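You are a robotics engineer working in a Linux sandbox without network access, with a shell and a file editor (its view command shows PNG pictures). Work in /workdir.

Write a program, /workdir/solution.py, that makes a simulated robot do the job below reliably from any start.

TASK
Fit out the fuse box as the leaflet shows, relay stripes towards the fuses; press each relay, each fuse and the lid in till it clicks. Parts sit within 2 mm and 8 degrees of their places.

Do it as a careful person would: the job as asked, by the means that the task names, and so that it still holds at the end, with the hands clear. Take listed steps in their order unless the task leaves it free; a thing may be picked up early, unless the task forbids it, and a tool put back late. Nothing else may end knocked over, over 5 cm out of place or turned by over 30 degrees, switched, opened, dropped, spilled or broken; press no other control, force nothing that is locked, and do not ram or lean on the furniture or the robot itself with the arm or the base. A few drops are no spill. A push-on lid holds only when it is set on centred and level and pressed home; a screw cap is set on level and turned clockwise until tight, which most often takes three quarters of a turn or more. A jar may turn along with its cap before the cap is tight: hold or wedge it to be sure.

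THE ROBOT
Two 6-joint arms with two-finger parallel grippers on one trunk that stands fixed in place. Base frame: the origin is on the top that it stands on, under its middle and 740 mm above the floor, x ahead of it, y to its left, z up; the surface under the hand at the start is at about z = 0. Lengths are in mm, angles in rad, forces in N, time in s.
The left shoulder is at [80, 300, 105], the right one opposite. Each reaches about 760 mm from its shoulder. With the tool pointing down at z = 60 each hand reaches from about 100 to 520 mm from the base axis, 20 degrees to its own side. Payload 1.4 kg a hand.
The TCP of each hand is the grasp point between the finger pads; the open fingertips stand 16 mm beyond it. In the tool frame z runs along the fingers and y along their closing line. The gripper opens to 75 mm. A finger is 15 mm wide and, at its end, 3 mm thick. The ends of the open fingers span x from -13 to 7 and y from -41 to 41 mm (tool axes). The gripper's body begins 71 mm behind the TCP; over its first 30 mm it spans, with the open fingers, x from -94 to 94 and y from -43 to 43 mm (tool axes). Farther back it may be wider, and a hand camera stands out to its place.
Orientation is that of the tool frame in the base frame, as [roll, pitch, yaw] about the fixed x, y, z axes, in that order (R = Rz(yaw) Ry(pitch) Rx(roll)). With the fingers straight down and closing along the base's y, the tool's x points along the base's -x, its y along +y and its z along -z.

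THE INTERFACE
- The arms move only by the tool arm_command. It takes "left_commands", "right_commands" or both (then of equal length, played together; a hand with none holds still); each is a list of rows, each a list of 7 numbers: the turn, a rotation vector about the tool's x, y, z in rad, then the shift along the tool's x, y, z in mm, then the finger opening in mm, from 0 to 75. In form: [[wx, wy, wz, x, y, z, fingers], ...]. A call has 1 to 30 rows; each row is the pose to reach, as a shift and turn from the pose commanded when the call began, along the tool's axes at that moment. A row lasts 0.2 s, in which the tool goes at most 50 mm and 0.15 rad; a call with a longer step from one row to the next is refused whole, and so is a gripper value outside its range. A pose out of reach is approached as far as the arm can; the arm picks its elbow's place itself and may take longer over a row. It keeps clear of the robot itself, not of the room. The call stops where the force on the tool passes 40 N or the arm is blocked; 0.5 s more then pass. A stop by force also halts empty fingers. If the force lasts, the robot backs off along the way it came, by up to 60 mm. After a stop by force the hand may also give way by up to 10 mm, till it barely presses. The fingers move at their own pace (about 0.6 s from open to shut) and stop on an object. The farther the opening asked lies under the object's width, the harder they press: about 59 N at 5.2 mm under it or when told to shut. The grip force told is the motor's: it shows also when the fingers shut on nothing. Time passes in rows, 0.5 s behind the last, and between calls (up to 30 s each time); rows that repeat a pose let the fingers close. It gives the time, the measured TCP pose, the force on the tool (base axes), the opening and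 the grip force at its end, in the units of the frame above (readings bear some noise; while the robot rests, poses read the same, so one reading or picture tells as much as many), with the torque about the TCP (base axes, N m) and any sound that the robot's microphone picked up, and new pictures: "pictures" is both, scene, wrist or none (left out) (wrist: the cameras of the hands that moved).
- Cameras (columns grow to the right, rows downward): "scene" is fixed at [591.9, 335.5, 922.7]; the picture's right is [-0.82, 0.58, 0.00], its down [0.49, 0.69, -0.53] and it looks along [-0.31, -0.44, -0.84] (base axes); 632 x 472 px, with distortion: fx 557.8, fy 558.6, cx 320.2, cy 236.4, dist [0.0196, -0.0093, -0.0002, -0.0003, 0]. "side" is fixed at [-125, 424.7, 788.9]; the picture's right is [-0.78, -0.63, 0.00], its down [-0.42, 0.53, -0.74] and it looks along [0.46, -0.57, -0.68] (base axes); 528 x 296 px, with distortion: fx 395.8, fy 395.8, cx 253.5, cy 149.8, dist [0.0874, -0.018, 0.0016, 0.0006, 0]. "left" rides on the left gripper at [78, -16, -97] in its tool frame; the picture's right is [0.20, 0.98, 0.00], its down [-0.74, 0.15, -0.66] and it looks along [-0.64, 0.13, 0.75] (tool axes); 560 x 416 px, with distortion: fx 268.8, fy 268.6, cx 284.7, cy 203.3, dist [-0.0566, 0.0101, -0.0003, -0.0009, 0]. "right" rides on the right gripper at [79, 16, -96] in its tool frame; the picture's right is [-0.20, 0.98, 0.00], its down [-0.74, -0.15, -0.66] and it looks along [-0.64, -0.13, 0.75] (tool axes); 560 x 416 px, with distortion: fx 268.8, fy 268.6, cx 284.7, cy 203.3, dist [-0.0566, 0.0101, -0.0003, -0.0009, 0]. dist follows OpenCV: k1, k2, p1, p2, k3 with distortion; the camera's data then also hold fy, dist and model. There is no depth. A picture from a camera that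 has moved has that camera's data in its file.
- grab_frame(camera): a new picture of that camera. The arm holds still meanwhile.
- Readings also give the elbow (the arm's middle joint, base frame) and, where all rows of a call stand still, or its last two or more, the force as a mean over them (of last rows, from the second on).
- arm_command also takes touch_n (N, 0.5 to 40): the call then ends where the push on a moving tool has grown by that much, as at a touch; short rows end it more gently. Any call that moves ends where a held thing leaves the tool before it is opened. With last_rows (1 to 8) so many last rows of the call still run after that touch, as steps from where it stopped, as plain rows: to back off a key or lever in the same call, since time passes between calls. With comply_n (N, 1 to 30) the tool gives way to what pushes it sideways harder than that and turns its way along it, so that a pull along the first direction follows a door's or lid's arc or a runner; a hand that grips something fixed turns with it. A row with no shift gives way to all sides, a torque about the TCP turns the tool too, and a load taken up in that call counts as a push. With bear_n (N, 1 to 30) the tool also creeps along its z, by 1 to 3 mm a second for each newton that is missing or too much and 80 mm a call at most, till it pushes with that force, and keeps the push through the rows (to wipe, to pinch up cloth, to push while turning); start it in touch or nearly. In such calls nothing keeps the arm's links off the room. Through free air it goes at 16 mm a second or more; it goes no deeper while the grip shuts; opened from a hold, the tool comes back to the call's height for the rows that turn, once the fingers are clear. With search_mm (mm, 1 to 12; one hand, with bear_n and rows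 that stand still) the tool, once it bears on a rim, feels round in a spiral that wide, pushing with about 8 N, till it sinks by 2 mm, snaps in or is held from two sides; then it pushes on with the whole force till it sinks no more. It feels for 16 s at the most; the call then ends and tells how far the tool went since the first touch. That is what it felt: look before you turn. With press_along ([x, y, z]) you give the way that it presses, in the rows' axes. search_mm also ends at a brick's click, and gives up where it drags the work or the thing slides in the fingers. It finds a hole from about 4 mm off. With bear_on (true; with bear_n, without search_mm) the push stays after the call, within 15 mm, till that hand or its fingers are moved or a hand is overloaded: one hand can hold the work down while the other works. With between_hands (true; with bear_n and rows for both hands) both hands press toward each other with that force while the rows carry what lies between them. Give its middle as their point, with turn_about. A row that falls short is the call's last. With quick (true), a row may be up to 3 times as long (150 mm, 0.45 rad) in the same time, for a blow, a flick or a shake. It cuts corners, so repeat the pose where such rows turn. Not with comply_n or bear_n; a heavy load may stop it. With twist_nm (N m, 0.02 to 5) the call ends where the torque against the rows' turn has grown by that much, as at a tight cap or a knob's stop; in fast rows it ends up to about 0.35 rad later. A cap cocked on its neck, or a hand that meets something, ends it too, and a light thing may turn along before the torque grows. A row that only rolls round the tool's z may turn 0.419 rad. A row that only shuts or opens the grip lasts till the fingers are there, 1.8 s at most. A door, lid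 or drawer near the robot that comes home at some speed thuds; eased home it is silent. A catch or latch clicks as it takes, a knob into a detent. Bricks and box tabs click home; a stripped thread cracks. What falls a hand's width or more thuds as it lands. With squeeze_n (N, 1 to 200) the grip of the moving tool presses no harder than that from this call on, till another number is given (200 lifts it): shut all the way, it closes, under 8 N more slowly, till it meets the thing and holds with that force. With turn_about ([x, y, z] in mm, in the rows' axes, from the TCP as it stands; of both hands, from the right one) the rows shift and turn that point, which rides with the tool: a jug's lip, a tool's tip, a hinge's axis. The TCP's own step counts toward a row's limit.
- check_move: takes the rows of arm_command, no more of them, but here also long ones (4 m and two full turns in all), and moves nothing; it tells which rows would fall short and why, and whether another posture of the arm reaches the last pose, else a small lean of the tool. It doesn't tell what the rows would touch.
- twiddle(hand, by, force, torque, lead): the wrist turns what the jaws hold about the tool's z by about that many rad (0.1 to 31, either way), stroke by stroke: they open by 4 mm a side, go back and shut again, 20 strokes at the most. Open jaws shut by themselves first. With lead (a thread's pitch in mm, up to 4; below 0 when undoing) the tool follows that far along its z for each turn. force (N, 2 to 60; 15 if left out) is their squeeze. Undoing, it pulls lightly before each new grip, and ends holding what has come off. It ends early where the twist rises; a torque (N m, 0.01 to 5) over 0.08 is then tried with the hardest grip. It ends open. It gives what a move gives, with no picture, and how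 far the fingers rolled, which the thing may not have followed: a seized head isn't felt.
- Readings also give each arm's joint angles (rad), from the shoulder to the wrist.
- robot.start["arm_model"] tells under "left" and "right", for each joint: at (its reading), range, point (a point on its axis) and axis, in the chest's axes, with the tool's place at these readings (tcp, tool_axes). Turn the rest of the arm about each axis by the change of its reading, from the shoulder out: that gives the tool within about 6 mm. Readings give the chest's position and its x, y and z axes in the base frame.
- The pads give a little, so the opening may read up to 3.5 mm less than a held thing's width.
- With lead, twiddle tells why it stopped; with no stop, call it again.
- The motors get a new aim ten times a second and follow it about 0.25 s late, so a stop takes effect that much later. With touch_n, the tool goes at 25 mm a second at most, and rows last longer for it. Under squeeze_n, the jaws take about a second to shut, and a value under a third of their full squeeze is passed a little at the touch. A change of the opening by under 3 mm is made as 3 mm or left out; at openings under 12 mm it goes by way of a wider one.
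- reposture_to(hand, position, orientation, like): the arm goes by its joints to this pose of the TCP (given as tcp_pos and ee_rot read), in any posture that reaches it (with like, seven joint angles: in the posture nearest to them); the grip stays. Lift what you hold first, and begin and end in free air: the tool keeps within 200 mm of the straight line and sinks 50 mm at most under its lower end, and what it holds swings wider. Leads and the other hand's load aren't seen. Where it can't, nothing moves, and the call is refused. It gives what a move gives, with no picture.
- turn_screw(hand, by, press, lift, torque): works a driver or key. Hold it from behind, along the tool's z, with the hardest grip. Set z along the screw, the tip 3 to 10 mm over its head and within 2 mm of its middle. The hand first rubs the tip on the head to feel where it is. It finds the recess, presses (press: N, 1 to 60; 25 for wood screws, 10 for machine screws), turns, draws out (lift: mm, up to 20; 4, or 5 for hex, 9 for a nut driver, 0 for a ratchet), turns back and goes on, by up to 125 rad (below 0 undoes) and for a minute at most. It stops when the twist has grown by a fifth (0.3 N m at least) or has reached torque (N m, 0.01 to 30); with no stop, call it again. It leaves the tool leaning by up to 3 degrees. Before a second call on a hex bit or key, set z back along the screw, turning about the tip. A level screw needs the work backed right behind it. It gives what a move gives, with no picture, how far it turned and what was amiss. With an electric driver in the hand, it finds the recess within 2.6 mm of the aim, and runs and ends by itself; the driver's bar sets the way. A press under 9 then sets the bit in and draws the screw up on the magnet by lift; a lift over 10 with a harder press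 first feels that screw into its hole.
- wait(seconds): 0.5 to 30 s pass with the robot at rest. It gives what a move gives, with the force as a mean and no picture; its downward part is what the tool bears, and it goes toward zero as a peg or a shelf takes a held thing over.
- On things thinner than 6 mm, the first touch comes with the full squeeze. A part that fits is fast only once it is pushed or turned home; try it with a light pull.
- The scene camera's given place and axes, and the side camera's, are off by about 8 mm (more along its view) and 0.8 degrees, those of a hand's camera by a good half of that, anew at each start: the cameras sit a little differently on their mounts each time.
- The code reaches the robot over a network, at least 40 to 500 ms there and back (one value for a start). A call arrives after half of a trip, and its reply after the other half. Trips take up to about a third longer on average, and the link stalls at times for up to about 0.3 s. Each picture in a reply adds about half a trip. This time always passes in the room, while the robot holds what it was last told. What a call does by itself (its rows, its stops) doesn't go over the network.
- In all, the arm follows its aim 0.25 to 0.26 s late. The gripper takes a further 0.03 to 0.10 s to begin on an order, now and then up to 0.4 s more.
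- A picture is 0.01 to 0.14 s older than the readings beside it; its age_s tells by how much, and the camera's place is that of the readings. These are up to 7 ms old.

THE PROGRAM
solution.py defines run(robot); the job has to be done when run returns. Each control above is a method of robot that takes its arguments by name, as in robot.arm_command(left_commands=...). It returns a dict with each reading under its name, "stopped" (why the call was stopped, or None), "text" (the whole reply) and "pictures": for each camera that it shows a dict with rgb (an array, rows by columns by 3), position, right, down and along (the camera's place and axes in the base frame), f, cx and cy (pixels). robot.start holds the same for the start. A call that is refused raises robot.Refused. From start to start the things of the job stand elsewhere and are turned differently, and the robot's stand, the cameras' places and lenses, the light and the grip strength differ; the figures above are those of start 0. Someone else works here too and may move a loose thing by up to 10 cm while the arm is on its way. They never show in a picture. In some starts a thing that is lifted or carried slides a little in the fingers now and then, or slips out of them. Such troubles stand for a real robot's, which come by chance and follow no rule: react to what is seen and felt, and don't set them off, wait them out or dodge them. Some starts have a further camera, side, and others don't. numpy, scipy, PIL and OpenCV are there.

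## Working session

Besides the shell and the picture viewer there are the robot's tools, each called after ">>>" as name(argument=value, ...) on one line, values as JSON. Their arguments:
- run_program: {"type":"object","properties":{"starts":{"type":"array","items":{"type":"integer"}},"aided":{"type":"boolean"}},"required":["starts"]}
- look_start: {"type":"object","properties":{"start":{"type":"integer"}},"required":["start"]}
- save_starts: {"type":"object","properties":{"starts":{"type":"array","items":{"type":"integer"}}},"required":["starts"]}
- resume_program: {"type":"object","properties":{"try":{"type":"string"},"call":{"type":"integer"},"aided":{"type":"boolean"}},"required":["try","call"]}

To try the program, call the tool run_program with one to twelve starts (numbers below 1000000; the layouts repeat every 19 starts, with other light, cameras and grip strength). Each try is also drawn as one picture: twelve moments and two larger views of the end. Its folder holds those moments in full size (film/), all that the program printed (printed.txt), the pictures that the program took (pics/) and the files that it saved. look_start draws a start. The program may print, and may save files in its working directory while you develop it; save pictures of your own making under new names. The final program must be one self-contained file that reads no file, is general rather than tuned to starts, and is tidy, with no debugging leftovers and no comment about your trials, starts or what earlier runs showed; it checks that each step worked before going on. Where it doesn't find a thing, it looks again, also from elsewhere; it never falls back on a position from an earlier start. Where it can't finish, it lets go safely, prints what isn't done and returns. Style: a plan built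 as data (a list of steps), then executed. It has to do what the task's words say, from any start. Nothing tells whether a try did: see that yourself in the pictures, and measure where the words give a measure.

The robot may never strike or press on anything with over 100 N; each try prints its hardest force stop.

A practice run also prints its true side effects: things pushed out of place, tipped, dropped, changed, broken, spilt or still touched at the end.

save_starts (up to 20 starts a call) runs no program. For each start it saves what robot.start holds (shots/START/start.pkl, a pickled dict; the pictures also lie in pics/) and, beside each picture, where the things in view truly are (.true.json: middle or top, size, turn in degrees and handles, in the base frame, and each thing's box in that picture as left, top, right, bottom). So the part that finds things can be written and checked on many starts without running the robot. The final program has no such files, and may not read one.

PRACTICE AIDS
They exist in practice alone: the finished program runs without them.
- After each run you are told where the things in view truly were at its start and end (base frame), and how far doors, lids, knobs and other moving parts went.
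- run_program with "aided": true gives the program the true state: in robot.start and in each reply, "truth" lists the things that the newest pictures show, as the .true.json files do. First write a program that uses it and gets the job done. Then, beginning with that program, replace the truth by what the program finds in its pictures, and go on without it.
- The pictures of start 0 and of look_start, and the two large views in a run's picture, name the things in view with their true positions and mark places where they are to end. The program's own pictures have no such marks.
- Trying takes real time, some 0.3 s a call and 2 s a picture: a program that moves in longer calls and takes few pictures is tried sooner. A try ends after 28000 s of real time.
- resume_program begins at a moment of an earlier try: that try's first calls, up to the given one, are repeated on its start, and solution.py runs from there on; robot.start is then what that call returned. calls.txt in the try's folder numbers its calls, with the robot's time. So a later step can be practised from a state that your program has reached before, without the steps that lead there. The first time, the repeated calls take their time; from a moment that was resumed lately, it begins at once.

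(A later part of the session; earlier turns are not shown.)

```bash
cd /workdir; ls; ls src dev; wc -l src/*; tail -5 /tmp/mem.log
```

```text
dev
dump.py
mont.py
pics
runs
shots
solution.py
src
start0
states
t.py
t2.py
t2b.py
t3.py
t4.py
v
dev:
__pycache__
boxv.py
build.sh
cam.py
collect.py
crop.py
dat.py
drv.py
e.sh
ed.py
exp.py
fake.py
fing.py
fit_fingers.py
ins.sh
kin.py
lay.py
lg.sh
lib.py
marks.py
ov.py
pecks.py
plot.py
selfc.py
sh.py
sheet.py
sol_wrap.py
t_cover.py
t_fr.py
t_fr2.py
t_held.py
t_held2.py
t_k.py
t_loc.py
t_meet.py
t_reach.py
t_self.py
t_tones.py
tape.py
truth.py
wrap.py

src:
a_geo.py
b_facts.py
c_sight.py
c_thing.py
d_arm.py
e_room.py
f_rig.py
g_scene.py
h_plan.py
i_bench.py
j_job.py
   145 src/a_geo.py
    31 src/b_facts.py
   277 src/c_sight.py
   204 src/c_thing.py
   143 src/d_arm.py
   161 src/e_room.py
   211 src/f_rig.py
   167 src/g_scene.py
   137 src/h_plan.py
   273 src/i_bench.py
   399 src/j_job.py
  2148 total
18:08:25 376 0.12 16372 4
18:08:55 377 0.07 16372 4
18:09:25 374 0.12 16008 1
18:09:55 575 0.31 25412 1
18:10:26 375 0.19 16008 1
```

```bash
cd /workdir; cat dev/lg.sh; cat dev/wrap.py; ls runs | tail -20
```

```text
#!/bin/bash
# lg.sh run [from] [to]: the log without the dull lines
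cat /workdir/runs/$1*/log.txt | awk -v a=${2:-0} -v b=${3:-99999} '$1>=a && $1<=b' | grep -v -E ' (park|face) (left|right)| pick_out | fetch | fit ' | sed -E 's/ +/ /g'
"""Runs the built program with logging, overlays and resumable states (dev only)."""
import os, sys, time, pickle, traceback, functools, json, re
import numpy as np, cv2
import lib
from lib import *
np.set_printoptions(precision=1, suppress=True, linewidth=200)
class Tape:
    def __init__(s,robot,n=0,keep=True):
        s.robot=robot; s.start=robot.start; s.Refused=robot.Refused; s.n=n; s.f=open('tape.pkl','wb'); s.truth=robot.start.get('truth'); s.t=robot.start['time']; s.last=robot.start; s.keep=keep
    def __getattr__(s,name):
        def call(**kw):
            s.n+=1
            r=getattr(s.robot,name)(**kw); s.last=r; s.t=r.get('time',s.t)
            pickle.dump((s.n,name,kw,{k:v for k,v in r.items() if k!='pictures'}),s.f); s.f.flush()
            if r.get('truth'): s.truth=r['truth']
            if r.get('stopped') or r.get('heard'): log('   !!',name,'stopped:',r.get('stopped'),'heard:',r.get('heard'))
            for k in r:
                if 'out of reach' in k: log('   !!',k,r[k])
            if name=='check_move' and 'short' in r['text']: log('   !! check',r['text'][-130:])
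            return r
        return call
G=dict(depth=0,tape=None,f=None,job=None)
def log(*a):
    t=G['tape']; print('%4d %6.1f %s'%(t.n,t.t,'  '*G['depth']),*a,file=G['f'],flush=True)
lib.log=log
def d6(T):
    x=six(T); return np.r_[np.degrees(x[:3]),x[3:]]
def show(v):
    if isinstance(v,Arm): return v.name
    if isinstance(v,Thing): return '<%s %s z%s fit%.2f>'%(v.colour,v.middle,np.round(v.T[:3,2],1),v.fit)
    if isinstance(v,Grip): return '<grip %s w%.0f o%.0f ready%d s%.1f>'%(v.arm.name,v.width,v.opening,v.ready,v.score)
    if isinstance(v,Picture): return 'pic'
    if isinstance(v,np.ndarray): return str(d6(v)) if v.shape==(4,4) else str(v) if v.size<10 else 'arr'
    if isinstance(v,(list,tuple)): return '('+' '.join(map(show,v))+')' if len(v)<7 else 'list%d'%len(v)
    if isinstance(v,float): return '%.2f'%v
    return str(v)[:60]
def traced(name,f):
    @functools.wraps(f)
    def g(s,*a,**k):
        log(name,*map(show,a)); G['depth']+=1; c=time.process_time()
        try:
            r=f(s,*a,**k)
            if r is not None: log('->',show(r))
            return r
        except Trouble as e:
            if not getattr(e,'told',0): log('TROUBLE',e); e.told=1
            raise
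        finally: G['depth']-=1
    return g
def draw(p,kind,T,size=150,z=2,before=None):
    c=p.pixels([[0,0,8]],T)[0]; im=cv2.resize(cv2.getRectSubPix(p.rgb,(size,size),tuple(map(float,c))),None,fx=z,fy=z,interpolation=cv2.INTER_CUBIC)
    f=lambda u:tuple(((u-c+size/2)*z-.5).round().astype(int))
    for F,col in ((before,(0,255,255)),(T,(255,0,255))):
        if F is None: continue
        at,n,sh=SHAPES[kind].outline(p,F)
        for u in at[(sh>0)]: cv2.circle(im,f(u),1 if F is T else 0,col,-1)
    return im
def keep(tag,im,text=''):
    cv2.putText(im,'%d %s %s'%(G['tape'].n,tag,text),(2,12),0,.42,(255,255,0),1)
    cv2.imwrite('o/%04d_%s.jpg'%(G['tape'].n,tag),im[...,::-1],[1,92])
def true_near(colour,point):
    T=[t for t in (G['tape'].truth or []) if colour in t['name'] or (colour=='black' and 'lid' in t['name'])]
    if not T: return ''
    t=min(T,key=lambda t:np.linalg.norm(np.array(t['centre'])-point)); return 'true %s %s'%(t['name'],np.array(t['centre']))
def patch():
    held,offered,picture,follow=lib.locate_held,lib.locate_offered,Rig.picture,Job.follow
    def locate_held(p,thing,tool,play=0):
        T,s=held(p,thing,tool); pads=shift(*PAD)
        log('held',thing.colour,'moved',d6(inv(pads)@T@inv(thing.T)@pads),'share %.2f'%s,'at',spot(tool@T,SHAPES[thing.kind].middle),true_near(thing.colour,tool[:3,3]))
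        keep('held%d'%play,draw(p,thing.kind,tool@T,before=tool@thing.T),'%.2f'%s); dump('held',(p,thing.colour,thing.T,tool)); return T,s
    def locate_offered(p,thing,T0):
        T,s=offered(p,thing,T0); log('offered moved',d6(inv(T0)@T),'share %.2f'%s,stripe_scores(p,T).round(2).tolist() if thing.kind=='relay' else '')
        keep('offer',draw(p,thing.kind,T,before=T0),'%.2f'%s); dump('offer',(p,thing.colour,T0)); return T,s
    def pic(s,arm):
        p=picture(s,arm); G['pic']=p; return p
    def fol(s,arm,thing):
        T0=thing.T
        try: follow(s,arm,thing)
        finally:
            log('follow moved',d6(inv(T0)@thing.T),show(thing),true_near(thing.colour,thing.middle)); keep('follow',draw(G['pic'],thing.kind,thing.T,before=T0)); dump('follow',(G['pic'],thing.colour,T0))
    send,sight,insert=Rig.send,Job.sight,Job.insert
    def snd(s,arm,path,*aa,**k):
        r=send(s,arm,path,*aa,**k)
        if G.get('seat') is not None and arm.load is not None:
            S=inv(G['seat']); a=d6(S@arm.tool@arm.load.T)
            log('at',a[3:],'deg',a[:3],'F',arm.force)
        return r
    def sgt(s,arm,socket):
        G['seat']=None; G['seat']=r=sight(s,arm,socket); dump('sight',(G['pic'],s.box,socket,arm.load.colour,arm.load.T,arm.tool)); return r
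    feel=Job.feel
    def fl(s,arm,socket):
        old=G['seat']; G['seat']=r=feel(s,arm,socket); log('felt',(inv(r)@arm.tool@arm.load.T)[:3,3],'mouth moved',(inv(old)@r)[:3,3]); return r
    Job.feel=fl
    lp=Job.loose_parts
    def loose(s,pictures,chart):
        r=lp(s,pictures,chart); dump('loose',(pictures,chart.corner,[(p.colour,p.T,p.fit) for p in r],s.holder,s.box,G['tape'].truth)); return r
    Job.loose_parts=loose
    def ins(s,arm,socket):
        try: return insert(s,arm,socket)
        finally: G['seat']=None
    Rig.send,Job.sight,Job.insert=snd,sgt,ins
    lib.locate_held,lib.locate_offered,Rig.picture,Job.follow=locate_held,locate_offered,pic,fol
    for name in TRACE:
        if hasattr(Job,name): setattr(Job,name,traced(name,getattr(Job,name)))
TRACE='face survey fit_camera calibrate view_box find_box look_around look_again take_stock inspect inspect_lid pick_out shut pick lay_down fetch in_the_way offer hand_over hover insert peck let_go fit close withdraw recover park'.split()
def bare(p):
    q=copy.copy(p); q.__dict__={k:v for k,v in p.__dict__.items() if k not in('free','raw_tones','tones','wood','arm')}; q.hand=getattr(getattr(p,'arm',None),'name',None); return q
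def dump(tag,data):
    pickle.dump(tuple(bare(x) if isinstance(x,Picture) else [bare(y) for y in x] if isinstance(x,list) and x and isinstance(x[0],Picture) else x for x in data),open('d/%04d_%s.pkl'%(G['tape'].n,tag),'wb'))
lib.dump=dump
def key(r): return '/workdir/states/%.2f_%.1f_%.1f.pkl'%(r['time'],r['left_tcp_pos'][0],r['right_tcp_pos'][1])
def save(job,k):
    t=job.robot
    if 'time' not in t.last: job.note(t.wait(seconds=0.5))
    job.robot=None
    pickle.dump((k,t.n,job),open(key(t.last),'wb')); pickle.dump((k,t.n,job),open('d/%04d_state%d.pkl'%(t.n,k),'wb')); job.robot=t
def main(robot,until=99,tries=None,only=None):
    os.makedirs('o',exist_ok=True); os.makedirs('d',exist_ok=True); G['f']=open('log.txt','w'); patch()
    if robot.start['time']>0:
        k0,n,job=pickle.load(open(key(robot.start),'rb')); G['tape']=job.robot=Tape(robot,n); job.note(robot.start)
        job.__dict__.setdefault('clicked',False); job.upset=False
        for p in job.parts+[job.lid]+job.seated:
            if p is not None: p.__dict__.setdefault('striped',p.kind!='relay')
        for part in job.seated: part.T=min(SOCKETS[part.kind],key=lambda S:gap(S,part.T)[0]) if part.kind!='lid' else part.T
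    else:
        k0=0; G['tape']=Tape(robot); job=Job(G['tape'])
    if tries: lib.TRIES=tries
    try:
        for k,(name,step,arguments) in list(enumerate(PLAN))[k0:until]:
            if only and k and k not in only: continue
            if k: save(job,k)
            log('=== STEP',k,name)
            if not attempt(job,name,getattr(Job,step.__name__),arguments): print('GAVE UP at',k,name,'call',G['tape'].n); attempt(job,'letting go',Job.withdraw,()); break
            if k==0:
                for p in job.parts+[job.lid]: log('part',show(p))
        else:
            k+=1; save(job,k); print('reached',k,'call',G['tape'].n,'t %.0f cpu %.0f'%(G['tape'].t,time.process_time()))
    except Exception:
        print(traceback.format_exc()[-1500:])
027_start0
027_start1
028_start0
028_start2
029_start0
029_start1
029_start3
029_start4
030_start14
030_start18
031_start1
031_start4
032_start19
032_start21
032_start22
032_start24
032_start25
032_start26
032_start27
032_start28
```

```bash
cd /workdir; cat src/j_job.py
```

```text
# ---------------------------------------------------------------- the work

PRESSES = (9, 15, 20, 24, 28, 32)  # N, one after the other till the thing clicks
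HOVER = 48.0  # from where the hand works to where it comes and goes
BESIDE = np.array([2.2, 2.2])  # where a thing is sure to miss its socket
PECKS = 10  # at a socket
TRIES = 6  # for each step


def between_pads(thing, T):
    """The frame T of a thing on the tool, as the closing pads square and centre it."""
    axis = abs(T[1, :3]).argmax()
    lean = np.cross(T[:3, axis] * np.sign(T[1, axis]), [0, 1, 0])
    middle = spot(T, SHAPES[thing.kind].middle)
    T = shift(*middle) @ frame([*lean, 0, 0, 0]) @ shift(*-middle) @ T
    return shift(y=-spot(T, [0, 0, (BODY[thing.kind][2] - PINS[thing.kind]) / 2 * (axis == 2)])[1]) @ T


class Search:
    """Where a socket lies from where it is seen, as odds that each miss changes."""

    def __init__(self, kind):
        self.places = np.stack(np.meshgrid(*[np.arange(-3.5, 3.51, 0.1)] * 2), -1)
        squares = (self.places ** 2).sum(-1)
        self.odds = np.exp(-squares / 0.5) + 0.04 * np.exp(-squares / 3.5)
        self.play = np.array(PLAYS[kind])
        self.strays = [np.zeros(2)] * 2  # of the hand, from its aims

    def catches(self, at):
        """For each place of the socket, how likely the thing goes in when it comes down at a point."""
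        return ramp(abs(self.places - at) - self.play, 0.3, -0.3).prod(-1)

    def missed(self, aim, at):
        self.odds *= 1 - 0.9 * self.catches(at)
        self.strays.append(at - aim)

    def best(self):
        """The aim that promises most."""
        chances = cv2.filter2D(self.odds, -1, blur(self.catches(0), 2), borderType=cv2.BORDER_CONSTANT)
        return self.places.reshape(-1, 2)[chances.argmax()] - np.clip(np.mean(self.strays[-5:], 0), -1.5, 1.5)


class Job(Bench):
    """The steps of the plan and the moves that they are made of."""

    lid_rest = None  # the frame from which the lid was taken

    def holds(self, arm):
        """Whether the fingers are shut on something."""
        return arm.jaws == 0 and arm.opening > 4

    def shut(self, arm, thing, T, width):
        """Shuts the fingers on a thing whose frame in the room is T."""
        self.grip(arm, 0)
        if not -3.5 < arm.opening - width < 2:
            missed = arm.opening
            self.grip(arm, min(width + 12, OPEN))
            raise Trouble(f"the fingers shut to {missed:.0f} mm on the {thing.colour} {thing.kind}")
        arm.load = Thing(thing.colour, between_pads(thing, inv(arm.tool) @ T))

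    def check_load(self, arm, picture=None):
        """Makes sure that the hand still holds its thing, and sees where it sits between the fingers."""
        if not self.holds(arm):
            raise Trouble(f"the {arm.load.colour} {arm.load.kind} has left the fingers")
        picture = picture or self.picture(arm)
        T, share = locate_held(picture, arm.load, arm.tool)
        if share > 0.35:
            arm.load.T = T
            if arm.load.kind == "relay":
                arm.load.read_stripe(picture, arm.tool @ T)
        return share

    def follow(self, arm, thing):
        """Looks again at a thing that the hand hovers over, if enough of it can be seen from there."""
        picture, shape = self.picture(arm).screen(self.stands() + self.loose((thing, self.lid)), -1.5), SHAPES[thing.kind]
        shown, shares = picture.sees(shape.points + 0.5 * shape.signs * [1, 0, 1], thing.T), shape.outline(picture, thing.T)[2]
        if shares @ shown < 0.4 * shares.sum():
            return
        x, y, yaw = grid(*[np.arange(-7.5, 7.6, 1.25)] * 2, rad(np.arange(-6, 7, 3)))
        frames = planar(thing.middle[0] + x, thing.middle[1] + y, yaw) @ shift(*-thing.middle[:2]) @ thing.T
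        scores = outline_scores(picture, thing.kind, thing.colour, frames, shown) - 0.008 * np.hypot(x, y)
        T, share = fit_resting(picture, thing.kind, thing.colour, frames[scores.argmax()])
        if share < 0.3:
            raise Trouble(f"the {thing.colour} {thing.kind} is no longer where it was")
        thing.T = T

    def pick(self, thing, grip):
        """Takes a resting thing and lifts it."""
        arm = grip.arm
        self.park(self.other(arm))
        self.grip(arm, grip.opening)
        self.travel(arm, arm.over(thing.T @ grip.frame, HOVER))
        self.follow(arm, thing)
        tips = lowest(thing.T @ grip.frame, hand_balls(grip.opening))
        top = thing.middle[2] + (abs(thing.T[2, :3]) * SHAPES[thing.kind].half).sum()
        over = shift(z=max(top + 6, 26) - tips)
        self.ease(arm, over @ thing.T @ grip.frame)
        if grip.score < 4:
            self.follow(arm, thing)
            self.ease(arm, over @ thing.T @ grip.frame)
        goal = thing.T @ grip.frame
        stop = self.ease(arm, shift(z=-0.5) @ goal, 7)
        if stop or arm.tool[2, 3] > goal[2, 3] + 4.5:
            raise Trouble(f"the fingers met something above the {thing.colour} {thing.kind}")
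        self.shut(arm, thing, thing.T, grip.width)
        self.parts = [part for part in self.parts if part is not thing]
        self.lid = None if thing is self.lid else self.lid
        self.rise(arm, 55)
        self.check_load(arm)

    def lay_down(self, arm):
        """Lays the part that the hand holds on a free place of the table, or the lid where it was."""
        self.park(self.other(arm))
        thing = arm.load
        bed = self.lid_rest @ inv(thing.T) if thing.kind == "lid" else choose_bed(self, arm)
        self.travel(arm, arm.over(bed, HOVER), then=bed)
        self.line(arm, bed, 9)
        T = arm.tool @ thing.T
        self.grip(arm, min(arm.opening + 16, OPEN))
        arm.load = None
        if thing.kind == "lid":
            self.lid = Thing(thing.colour, self.lid_rest)
        else:
            ground = planar(*spot(T, SHAPES[thing.kind].middle)[:2], math.atan2(-T[1, 2], -T[0, 2]))
            self.parts.append(Thing(thing.colour, ground @ rests(thing.kind)["flat"]))
        self.rise(arm, 50)

    def fetch(self, colour):
        """Gets a part into the left hand, held so that the right hand can take it by its head."""
        for moves in range(5):
            part = self.pick_out(colour)
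            grips = choose_grips(self, part, self.arms)
            least = min(2, grips[0].score - 2) if grips else 0
            grip = self.first_possible(part, [grip for grip in grips if grip.ready and grip.score > least] + grips)
            if grip is not None and grip.ready:
                return self.pick(part, grip)
            if grip is None:
                part, grip = self.in_the_way(part)
            self.pick(part, grip)
            self.lay_down(grip.arm)
        raise Trouble(f"the {colour} {KINDS[colour]} doesn't come to lie handily")

    def first_possible(self, part, grips):
        """The first of the grips on a part to which the robot finds a way, or None."""
        failures = 0
        for grip in grips:
            arm, goal = grip.arm, part.T @ grip.frame
            if barred_room(arm, arm.joints(shift(z=[0, HOVER]) @ goal)).min() > 0 and failures < 15:
                try:
                    self.park(self.other(arm))
                    self.grip(arm, grip.opening)
                    self.way_to(arm, arm.over(goal, HOVER), then=goal)
                    return grip
                except Trouble:
                    failures += 1
        return None

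    def in_the_way(self, part):
        """A neighbour that keeps the fingers from a part, and a grip on it."""
        for other in sorted(self.parts, key=lambda each: np.linalg.norm(each.middle - part.middle))[1:3]:
            if np.linalg.norm(other.middle - part.middle) < 70:
                other = self.inspect(other)
                grip = self.first_possible(other, choose_grips(self, other, self.arms)) if other else None
                if grip is not None:
                    return other, grip
        raise Trouble(f"the fingers can't get at the {part.colour} {part.kind}")

    def offer(self, socket):
        """Brings the hands together; gives the right one's grip and the part's frame as that hand sees it."""
        left, right = self.arms
        part = left.load
        for tries in range(5):
            closing = int(abs(part.T[1, 0]) > 0.7)
            grip = head_grip(right, part.kind, self.box @ socket, closing)
            self.grip(right, BODY[part.kind][closing] + 15)
            holds = [part.T] + [part.T @ turn(2, math.pi)] * (part.kind == "fuse")
            meetings = [(*choose_meeting(self, (inv(T), grip)), T) for T in holds]
            meeting, ease, part.T = max(meetings, key=lambda each: min(each[1], 0.3) - each[0][2, 3] / 1500)
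            if ease < 0.15 - 0.03 * tries:
                self.routes += 1
                continue
            self.travel(left, meeting @ inv(part.T))
            self.check_load(left)
            if gap(left.tool @ part.T, meeting)[1] > rad(45):
                continue
            self.travel(right, left.tool @ part.T @ grip @ shift(z=-55))
            self.line(right, left.tool @ part.T @ grip @ shift(z=-32))
            picture = self.picture(right)
            T, share = locate_offered(picture, part, left.tool @ part.T)
            if share < 0.4:
                T = left.tool @ part.T
            turned = part.kind == "relay" and part.read_stripe(picture, T)[0, 0] < 0.5
            if part.striped and not turned:
                return grip, T
            self.line(right, right.tool @ shift(z=-25))
            self.park(right)
            if not part.striped:
                raise Trouble("the relay's stripe can't be made out")
        raise Trouble("no place for the hands to meet")

    def hand_over(self, socket):
        """Passes the part from the left hand to the right one."""
        left, right = self.arms
        part, width = left.load, left.opening
        grip, T = self.offer(socket)
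        stop = self.ease(right, T @ grip, 8)
        if stop or gap(right.tool, T @ grip)[0] > 4 or not self.holds(left):
            raise Trouble("the right hand didn't get round the part")
        self.shut(right, part, T, BODY[part.kind][abs(grip[:3, 1]).argmax()])
        left.load, right.load.striped = None, True
        self.grip(left, width + 14)
        self.line(left, left.tool @ shift(z=-50))
        self.park(left)
        self.check_load(right)

    def sight(self, arm, socket):
        """The frame at which the held thing would touch its socket, as the hand's camera sees it now, or None."""
        picture = self.picture(arm)
        self.check_load(arm, picture)
        if arm.load.kind == "lid":  # it dims the print, and needs no fine aim
            return self.box @ socket @ shift(z=STROKE["lid"])
        usable = self.usable(picture, self.box)
        box, count, _ = track_print(picture, self.box, usable, (5, 3, 1.5), np.r_[rad([0.4] * 3), [2] * 3])
        return box @ socket @ shift(z=STROKE[arm.load.kind]) if count > max(30, 0.45 * usable.sum()) else None

    def hover(self, arm, socket):
        """Brings the thing close over its socket; gives what sight does."""
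        for _ in range(3):
            self.travel(arm, arm.over(self.box @ socket @ inv(arm.load.T), STROKE[arm.load.kind] + HOVER))
            mouth = self.sight(arm, socket)
            if mouth is not None:
                self.ease(arm, mouth @ shift(z=8 + DROOP[arm.load.kind]) @ inv(arm.load.T))
                mouth = self.sight(arm, socket)
            if mouth is not None:
                return mouth
            self.rise(arm, 45)
            self.find_box(arm)
        raise Trouble("the socket can't be made out")

    def peck(self, arm, mouth, at):
        """Sets the thing down lightly at a point of the socket's mouth, the first joint's play taken up to one side."""
        def rows(heights):
            return arm.joints(mouth @ shift(*at, np.add(heights, DROOP[arm.load.kind])) @ inv(arm.load.T))

        aside = rows([2, 3.5, 3.5])
        aside[1:, 0] -= 6 * PLAY
        if self.send(arm, aside) or self.send(arm, rows(np.r_[3, 3, np.linspace(2.5, 0.2, 14)]), 14, rows([-1, -2.5, -4, -5])):
            raise Trouble("the hand met something at the socket")

    def height(self, arm, mouth):
        return (inv(mouth) @ arm.tool @ arm.load.T)[2, 3]

    def feel(self, arm, socket):
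        """As sight, while the thing stands on the box: that tells how far from the camera it is."""
        mouth = self.sight(arm, socket)
        if mouth is None:
            raise Trouble("the box is no longer where it was")
        ray = spot(arm.tool @ arm.load.T, SHAPES[arm.load.kind].middle) - (arm.tool @ arm.mount)[:3, 3]
        ray = mouth[:3, 2] if arm.load.kind == "lid" else ray
        return shift(*ray * self.height(arm, mouth) / (ray @ mouth[:3, 2])) @ mouth

    def first_touch(self, arm, socket, mouth):
        """Sets a part down beside its socket; gives what feel does."""
        for _ in range(3):
            self.peck(arm, mouth, BESIDE)
            stands, mouth = self.height(arm, mouth) > -2.5, self.feel(arm, socket)
            if stands:
                break
        return mouth

    def insert(self, arm, socket):
        """Finds the socket with the thing that the hand holds, and presses the thing in till it clicks."""
        thing, self.clicked = arm.load, False
        for _ in range(2):
            search, mouth = Search(thing.kind), self.hover(arm, socket)
            if thing.kind != "lid":
                mouth = self.first_touch(arm, socket, mouth)
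            for _ in range(PECKS):
                aim = search.best()
                self.peck(arm, mouth, aim)
                if self.press(arm, mouth):
                    break
                mouth = self.feel(arm, socket)
                search.missed(aim, (inv(mouth) @ arm.tool @ thing.T)[:2, 3])
            for _ in range(2):
                if not self.clicked and self.height(arm, mouth) < -5:  # it is jammed, and a fresh grip frees it
                    self.grip(arm, arm.opening + 8)
                    self.grip(arm, 0)
                    self.press(arm, mouth)
            if self.clicked:
                return
            self.rise(arm, 45)
        raise Trouble(f"the {thing.colour} {thing.kind} doesn't go in")

    def bear(self, arm, mouth, force):
        """Keeps the thing upright where it is, and bears down on it with a force."""
        thing = arm.load
        T = mouth @ shift(*(inv(mouth) @ arm.tool @ thing.T)[:3, 3]) @ inv(thing.T)
        start, goal = self.aimed(arm), arm.pressing(T, spot(thing.T, [0, 0, -5]), force)
        way = np.linspace(start, np.clip(goal, JOINT_LOW, JOINT_HIGH), 4 + int(abs(goal - start).max() / 0.1))[1:]
        return self.send(arm, np.vstack([way, np.tile(way[-1], (4, 1))]), 7)

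    def press(self, arm, mouth):
        """Presses ever harder till the thing clicks, if it sinks in at all, and lets up; tells whether it sank in."""
        for force in PRESSES:
            stop = self.bear(arm, mouth, force)
            sunk = self.clicked or self.height(arm, mouth) < -1.3 - 0.08 * force
            if stop or self.clicked or not sunk or not self.holds(arm):
                break
        self.bear(arm, mouth, 2)
        if self.clicked:
            self.bear(arm, mouth, 0)
        return sunk

    def let_go(self, arm, socket):
        """Leaves the hand's thing in its socket."""
        self.seated.append(Thing(arm.load.colour, socket))
        self.grip(arm, arm.opening + 10)
        arm.load = None
        self.rise(arm, 45)

    def fit(self, colour, number):
        """Puts a relay or a fuse into the socket with this number."""
        socket = SOCKETS[KINDS[colour]][number - 1]
        if any(part.T is socket for part in self.seated):
            return
        self.fetch(colour)
        self.hand_over(socket)
        self.insert(self.right, socket)
        self.let_go(self.right, socket)

    def close(self):
        """Presses the lid onto the box."""
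        arm = self.right
        if any(part.kind == "lid" for part in self.seated):
            return
        self.park(self.left)
        self.grip(arm, OPEN)
        self.find_box(arm)
        self.inspect_lid()
        self.lid_rest = self.lid.T
        grip, socket = lid_grip(self, self.lid)
        self.pick(self.lid, grip)
        self.insert(arm, socket)
        self.let_go(arm, socket)

    def withdraw(self):
        """Takes the hands out of the way, empty."""
        self.recover()
        for arm in self.arms:
            self.park(arm)

    def recover(self):
        """After trouble: gets the hands free and empty."""
        for arm in self.arms:
            if not self.holds(arm):
                arm.load = None
        for arm in (self.right, self.left):
            if self.room_at(arm)(arm.q) < 15:
                near = self.room_at(arm, alone=True)(arm.q) > 15
                if near:
                    self.line(arm, arm.tool @ shift(z=-45))
                else:
                    self.rise(arm, 45)
        for arm in self.arms:
            if arm.load is not None:
                self.lay_down(arm)


PLAN = ([("find the things", Job.survey, ())]
        + [(f"relay {k}, {colour}", Job.fit, (colour, k)) for k, colour in enumerate(RELAYS, 1)]
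        + [(f"fuse {k}, {colour}", Job.fit, (colour, k)) for k, colour in enumerate(FUSES, 1)]
        + [("lid", Job.close, ()), ("hands clear", Job.withdraw, ())])


def attempt(job, name, step, arguments):
    """Does a step, trying again after trouble; tells whether it got done."""
    for tries in range(TRIES):
        job.upset = tries > 0
        try:
            if job.upset:
                job.recover()
            step(job, *arguments)
            return True
        except Trouble as trouble:
            print(f"{name}: {trouble}")
    return False


def run(robot):
    job = Job(robot)
    for done, (name, step, arguments) in enumerate(PLAN):
        if not attempt(job, name, step, arguments):
            attempt(job, "letting go", Job.withdraw, ())
            print("Not done:", "; ".join(name for name, _, _ in PLAN[done:-1]))
            return
    print("All relays, all fuses and the lid have clicked home.")
```

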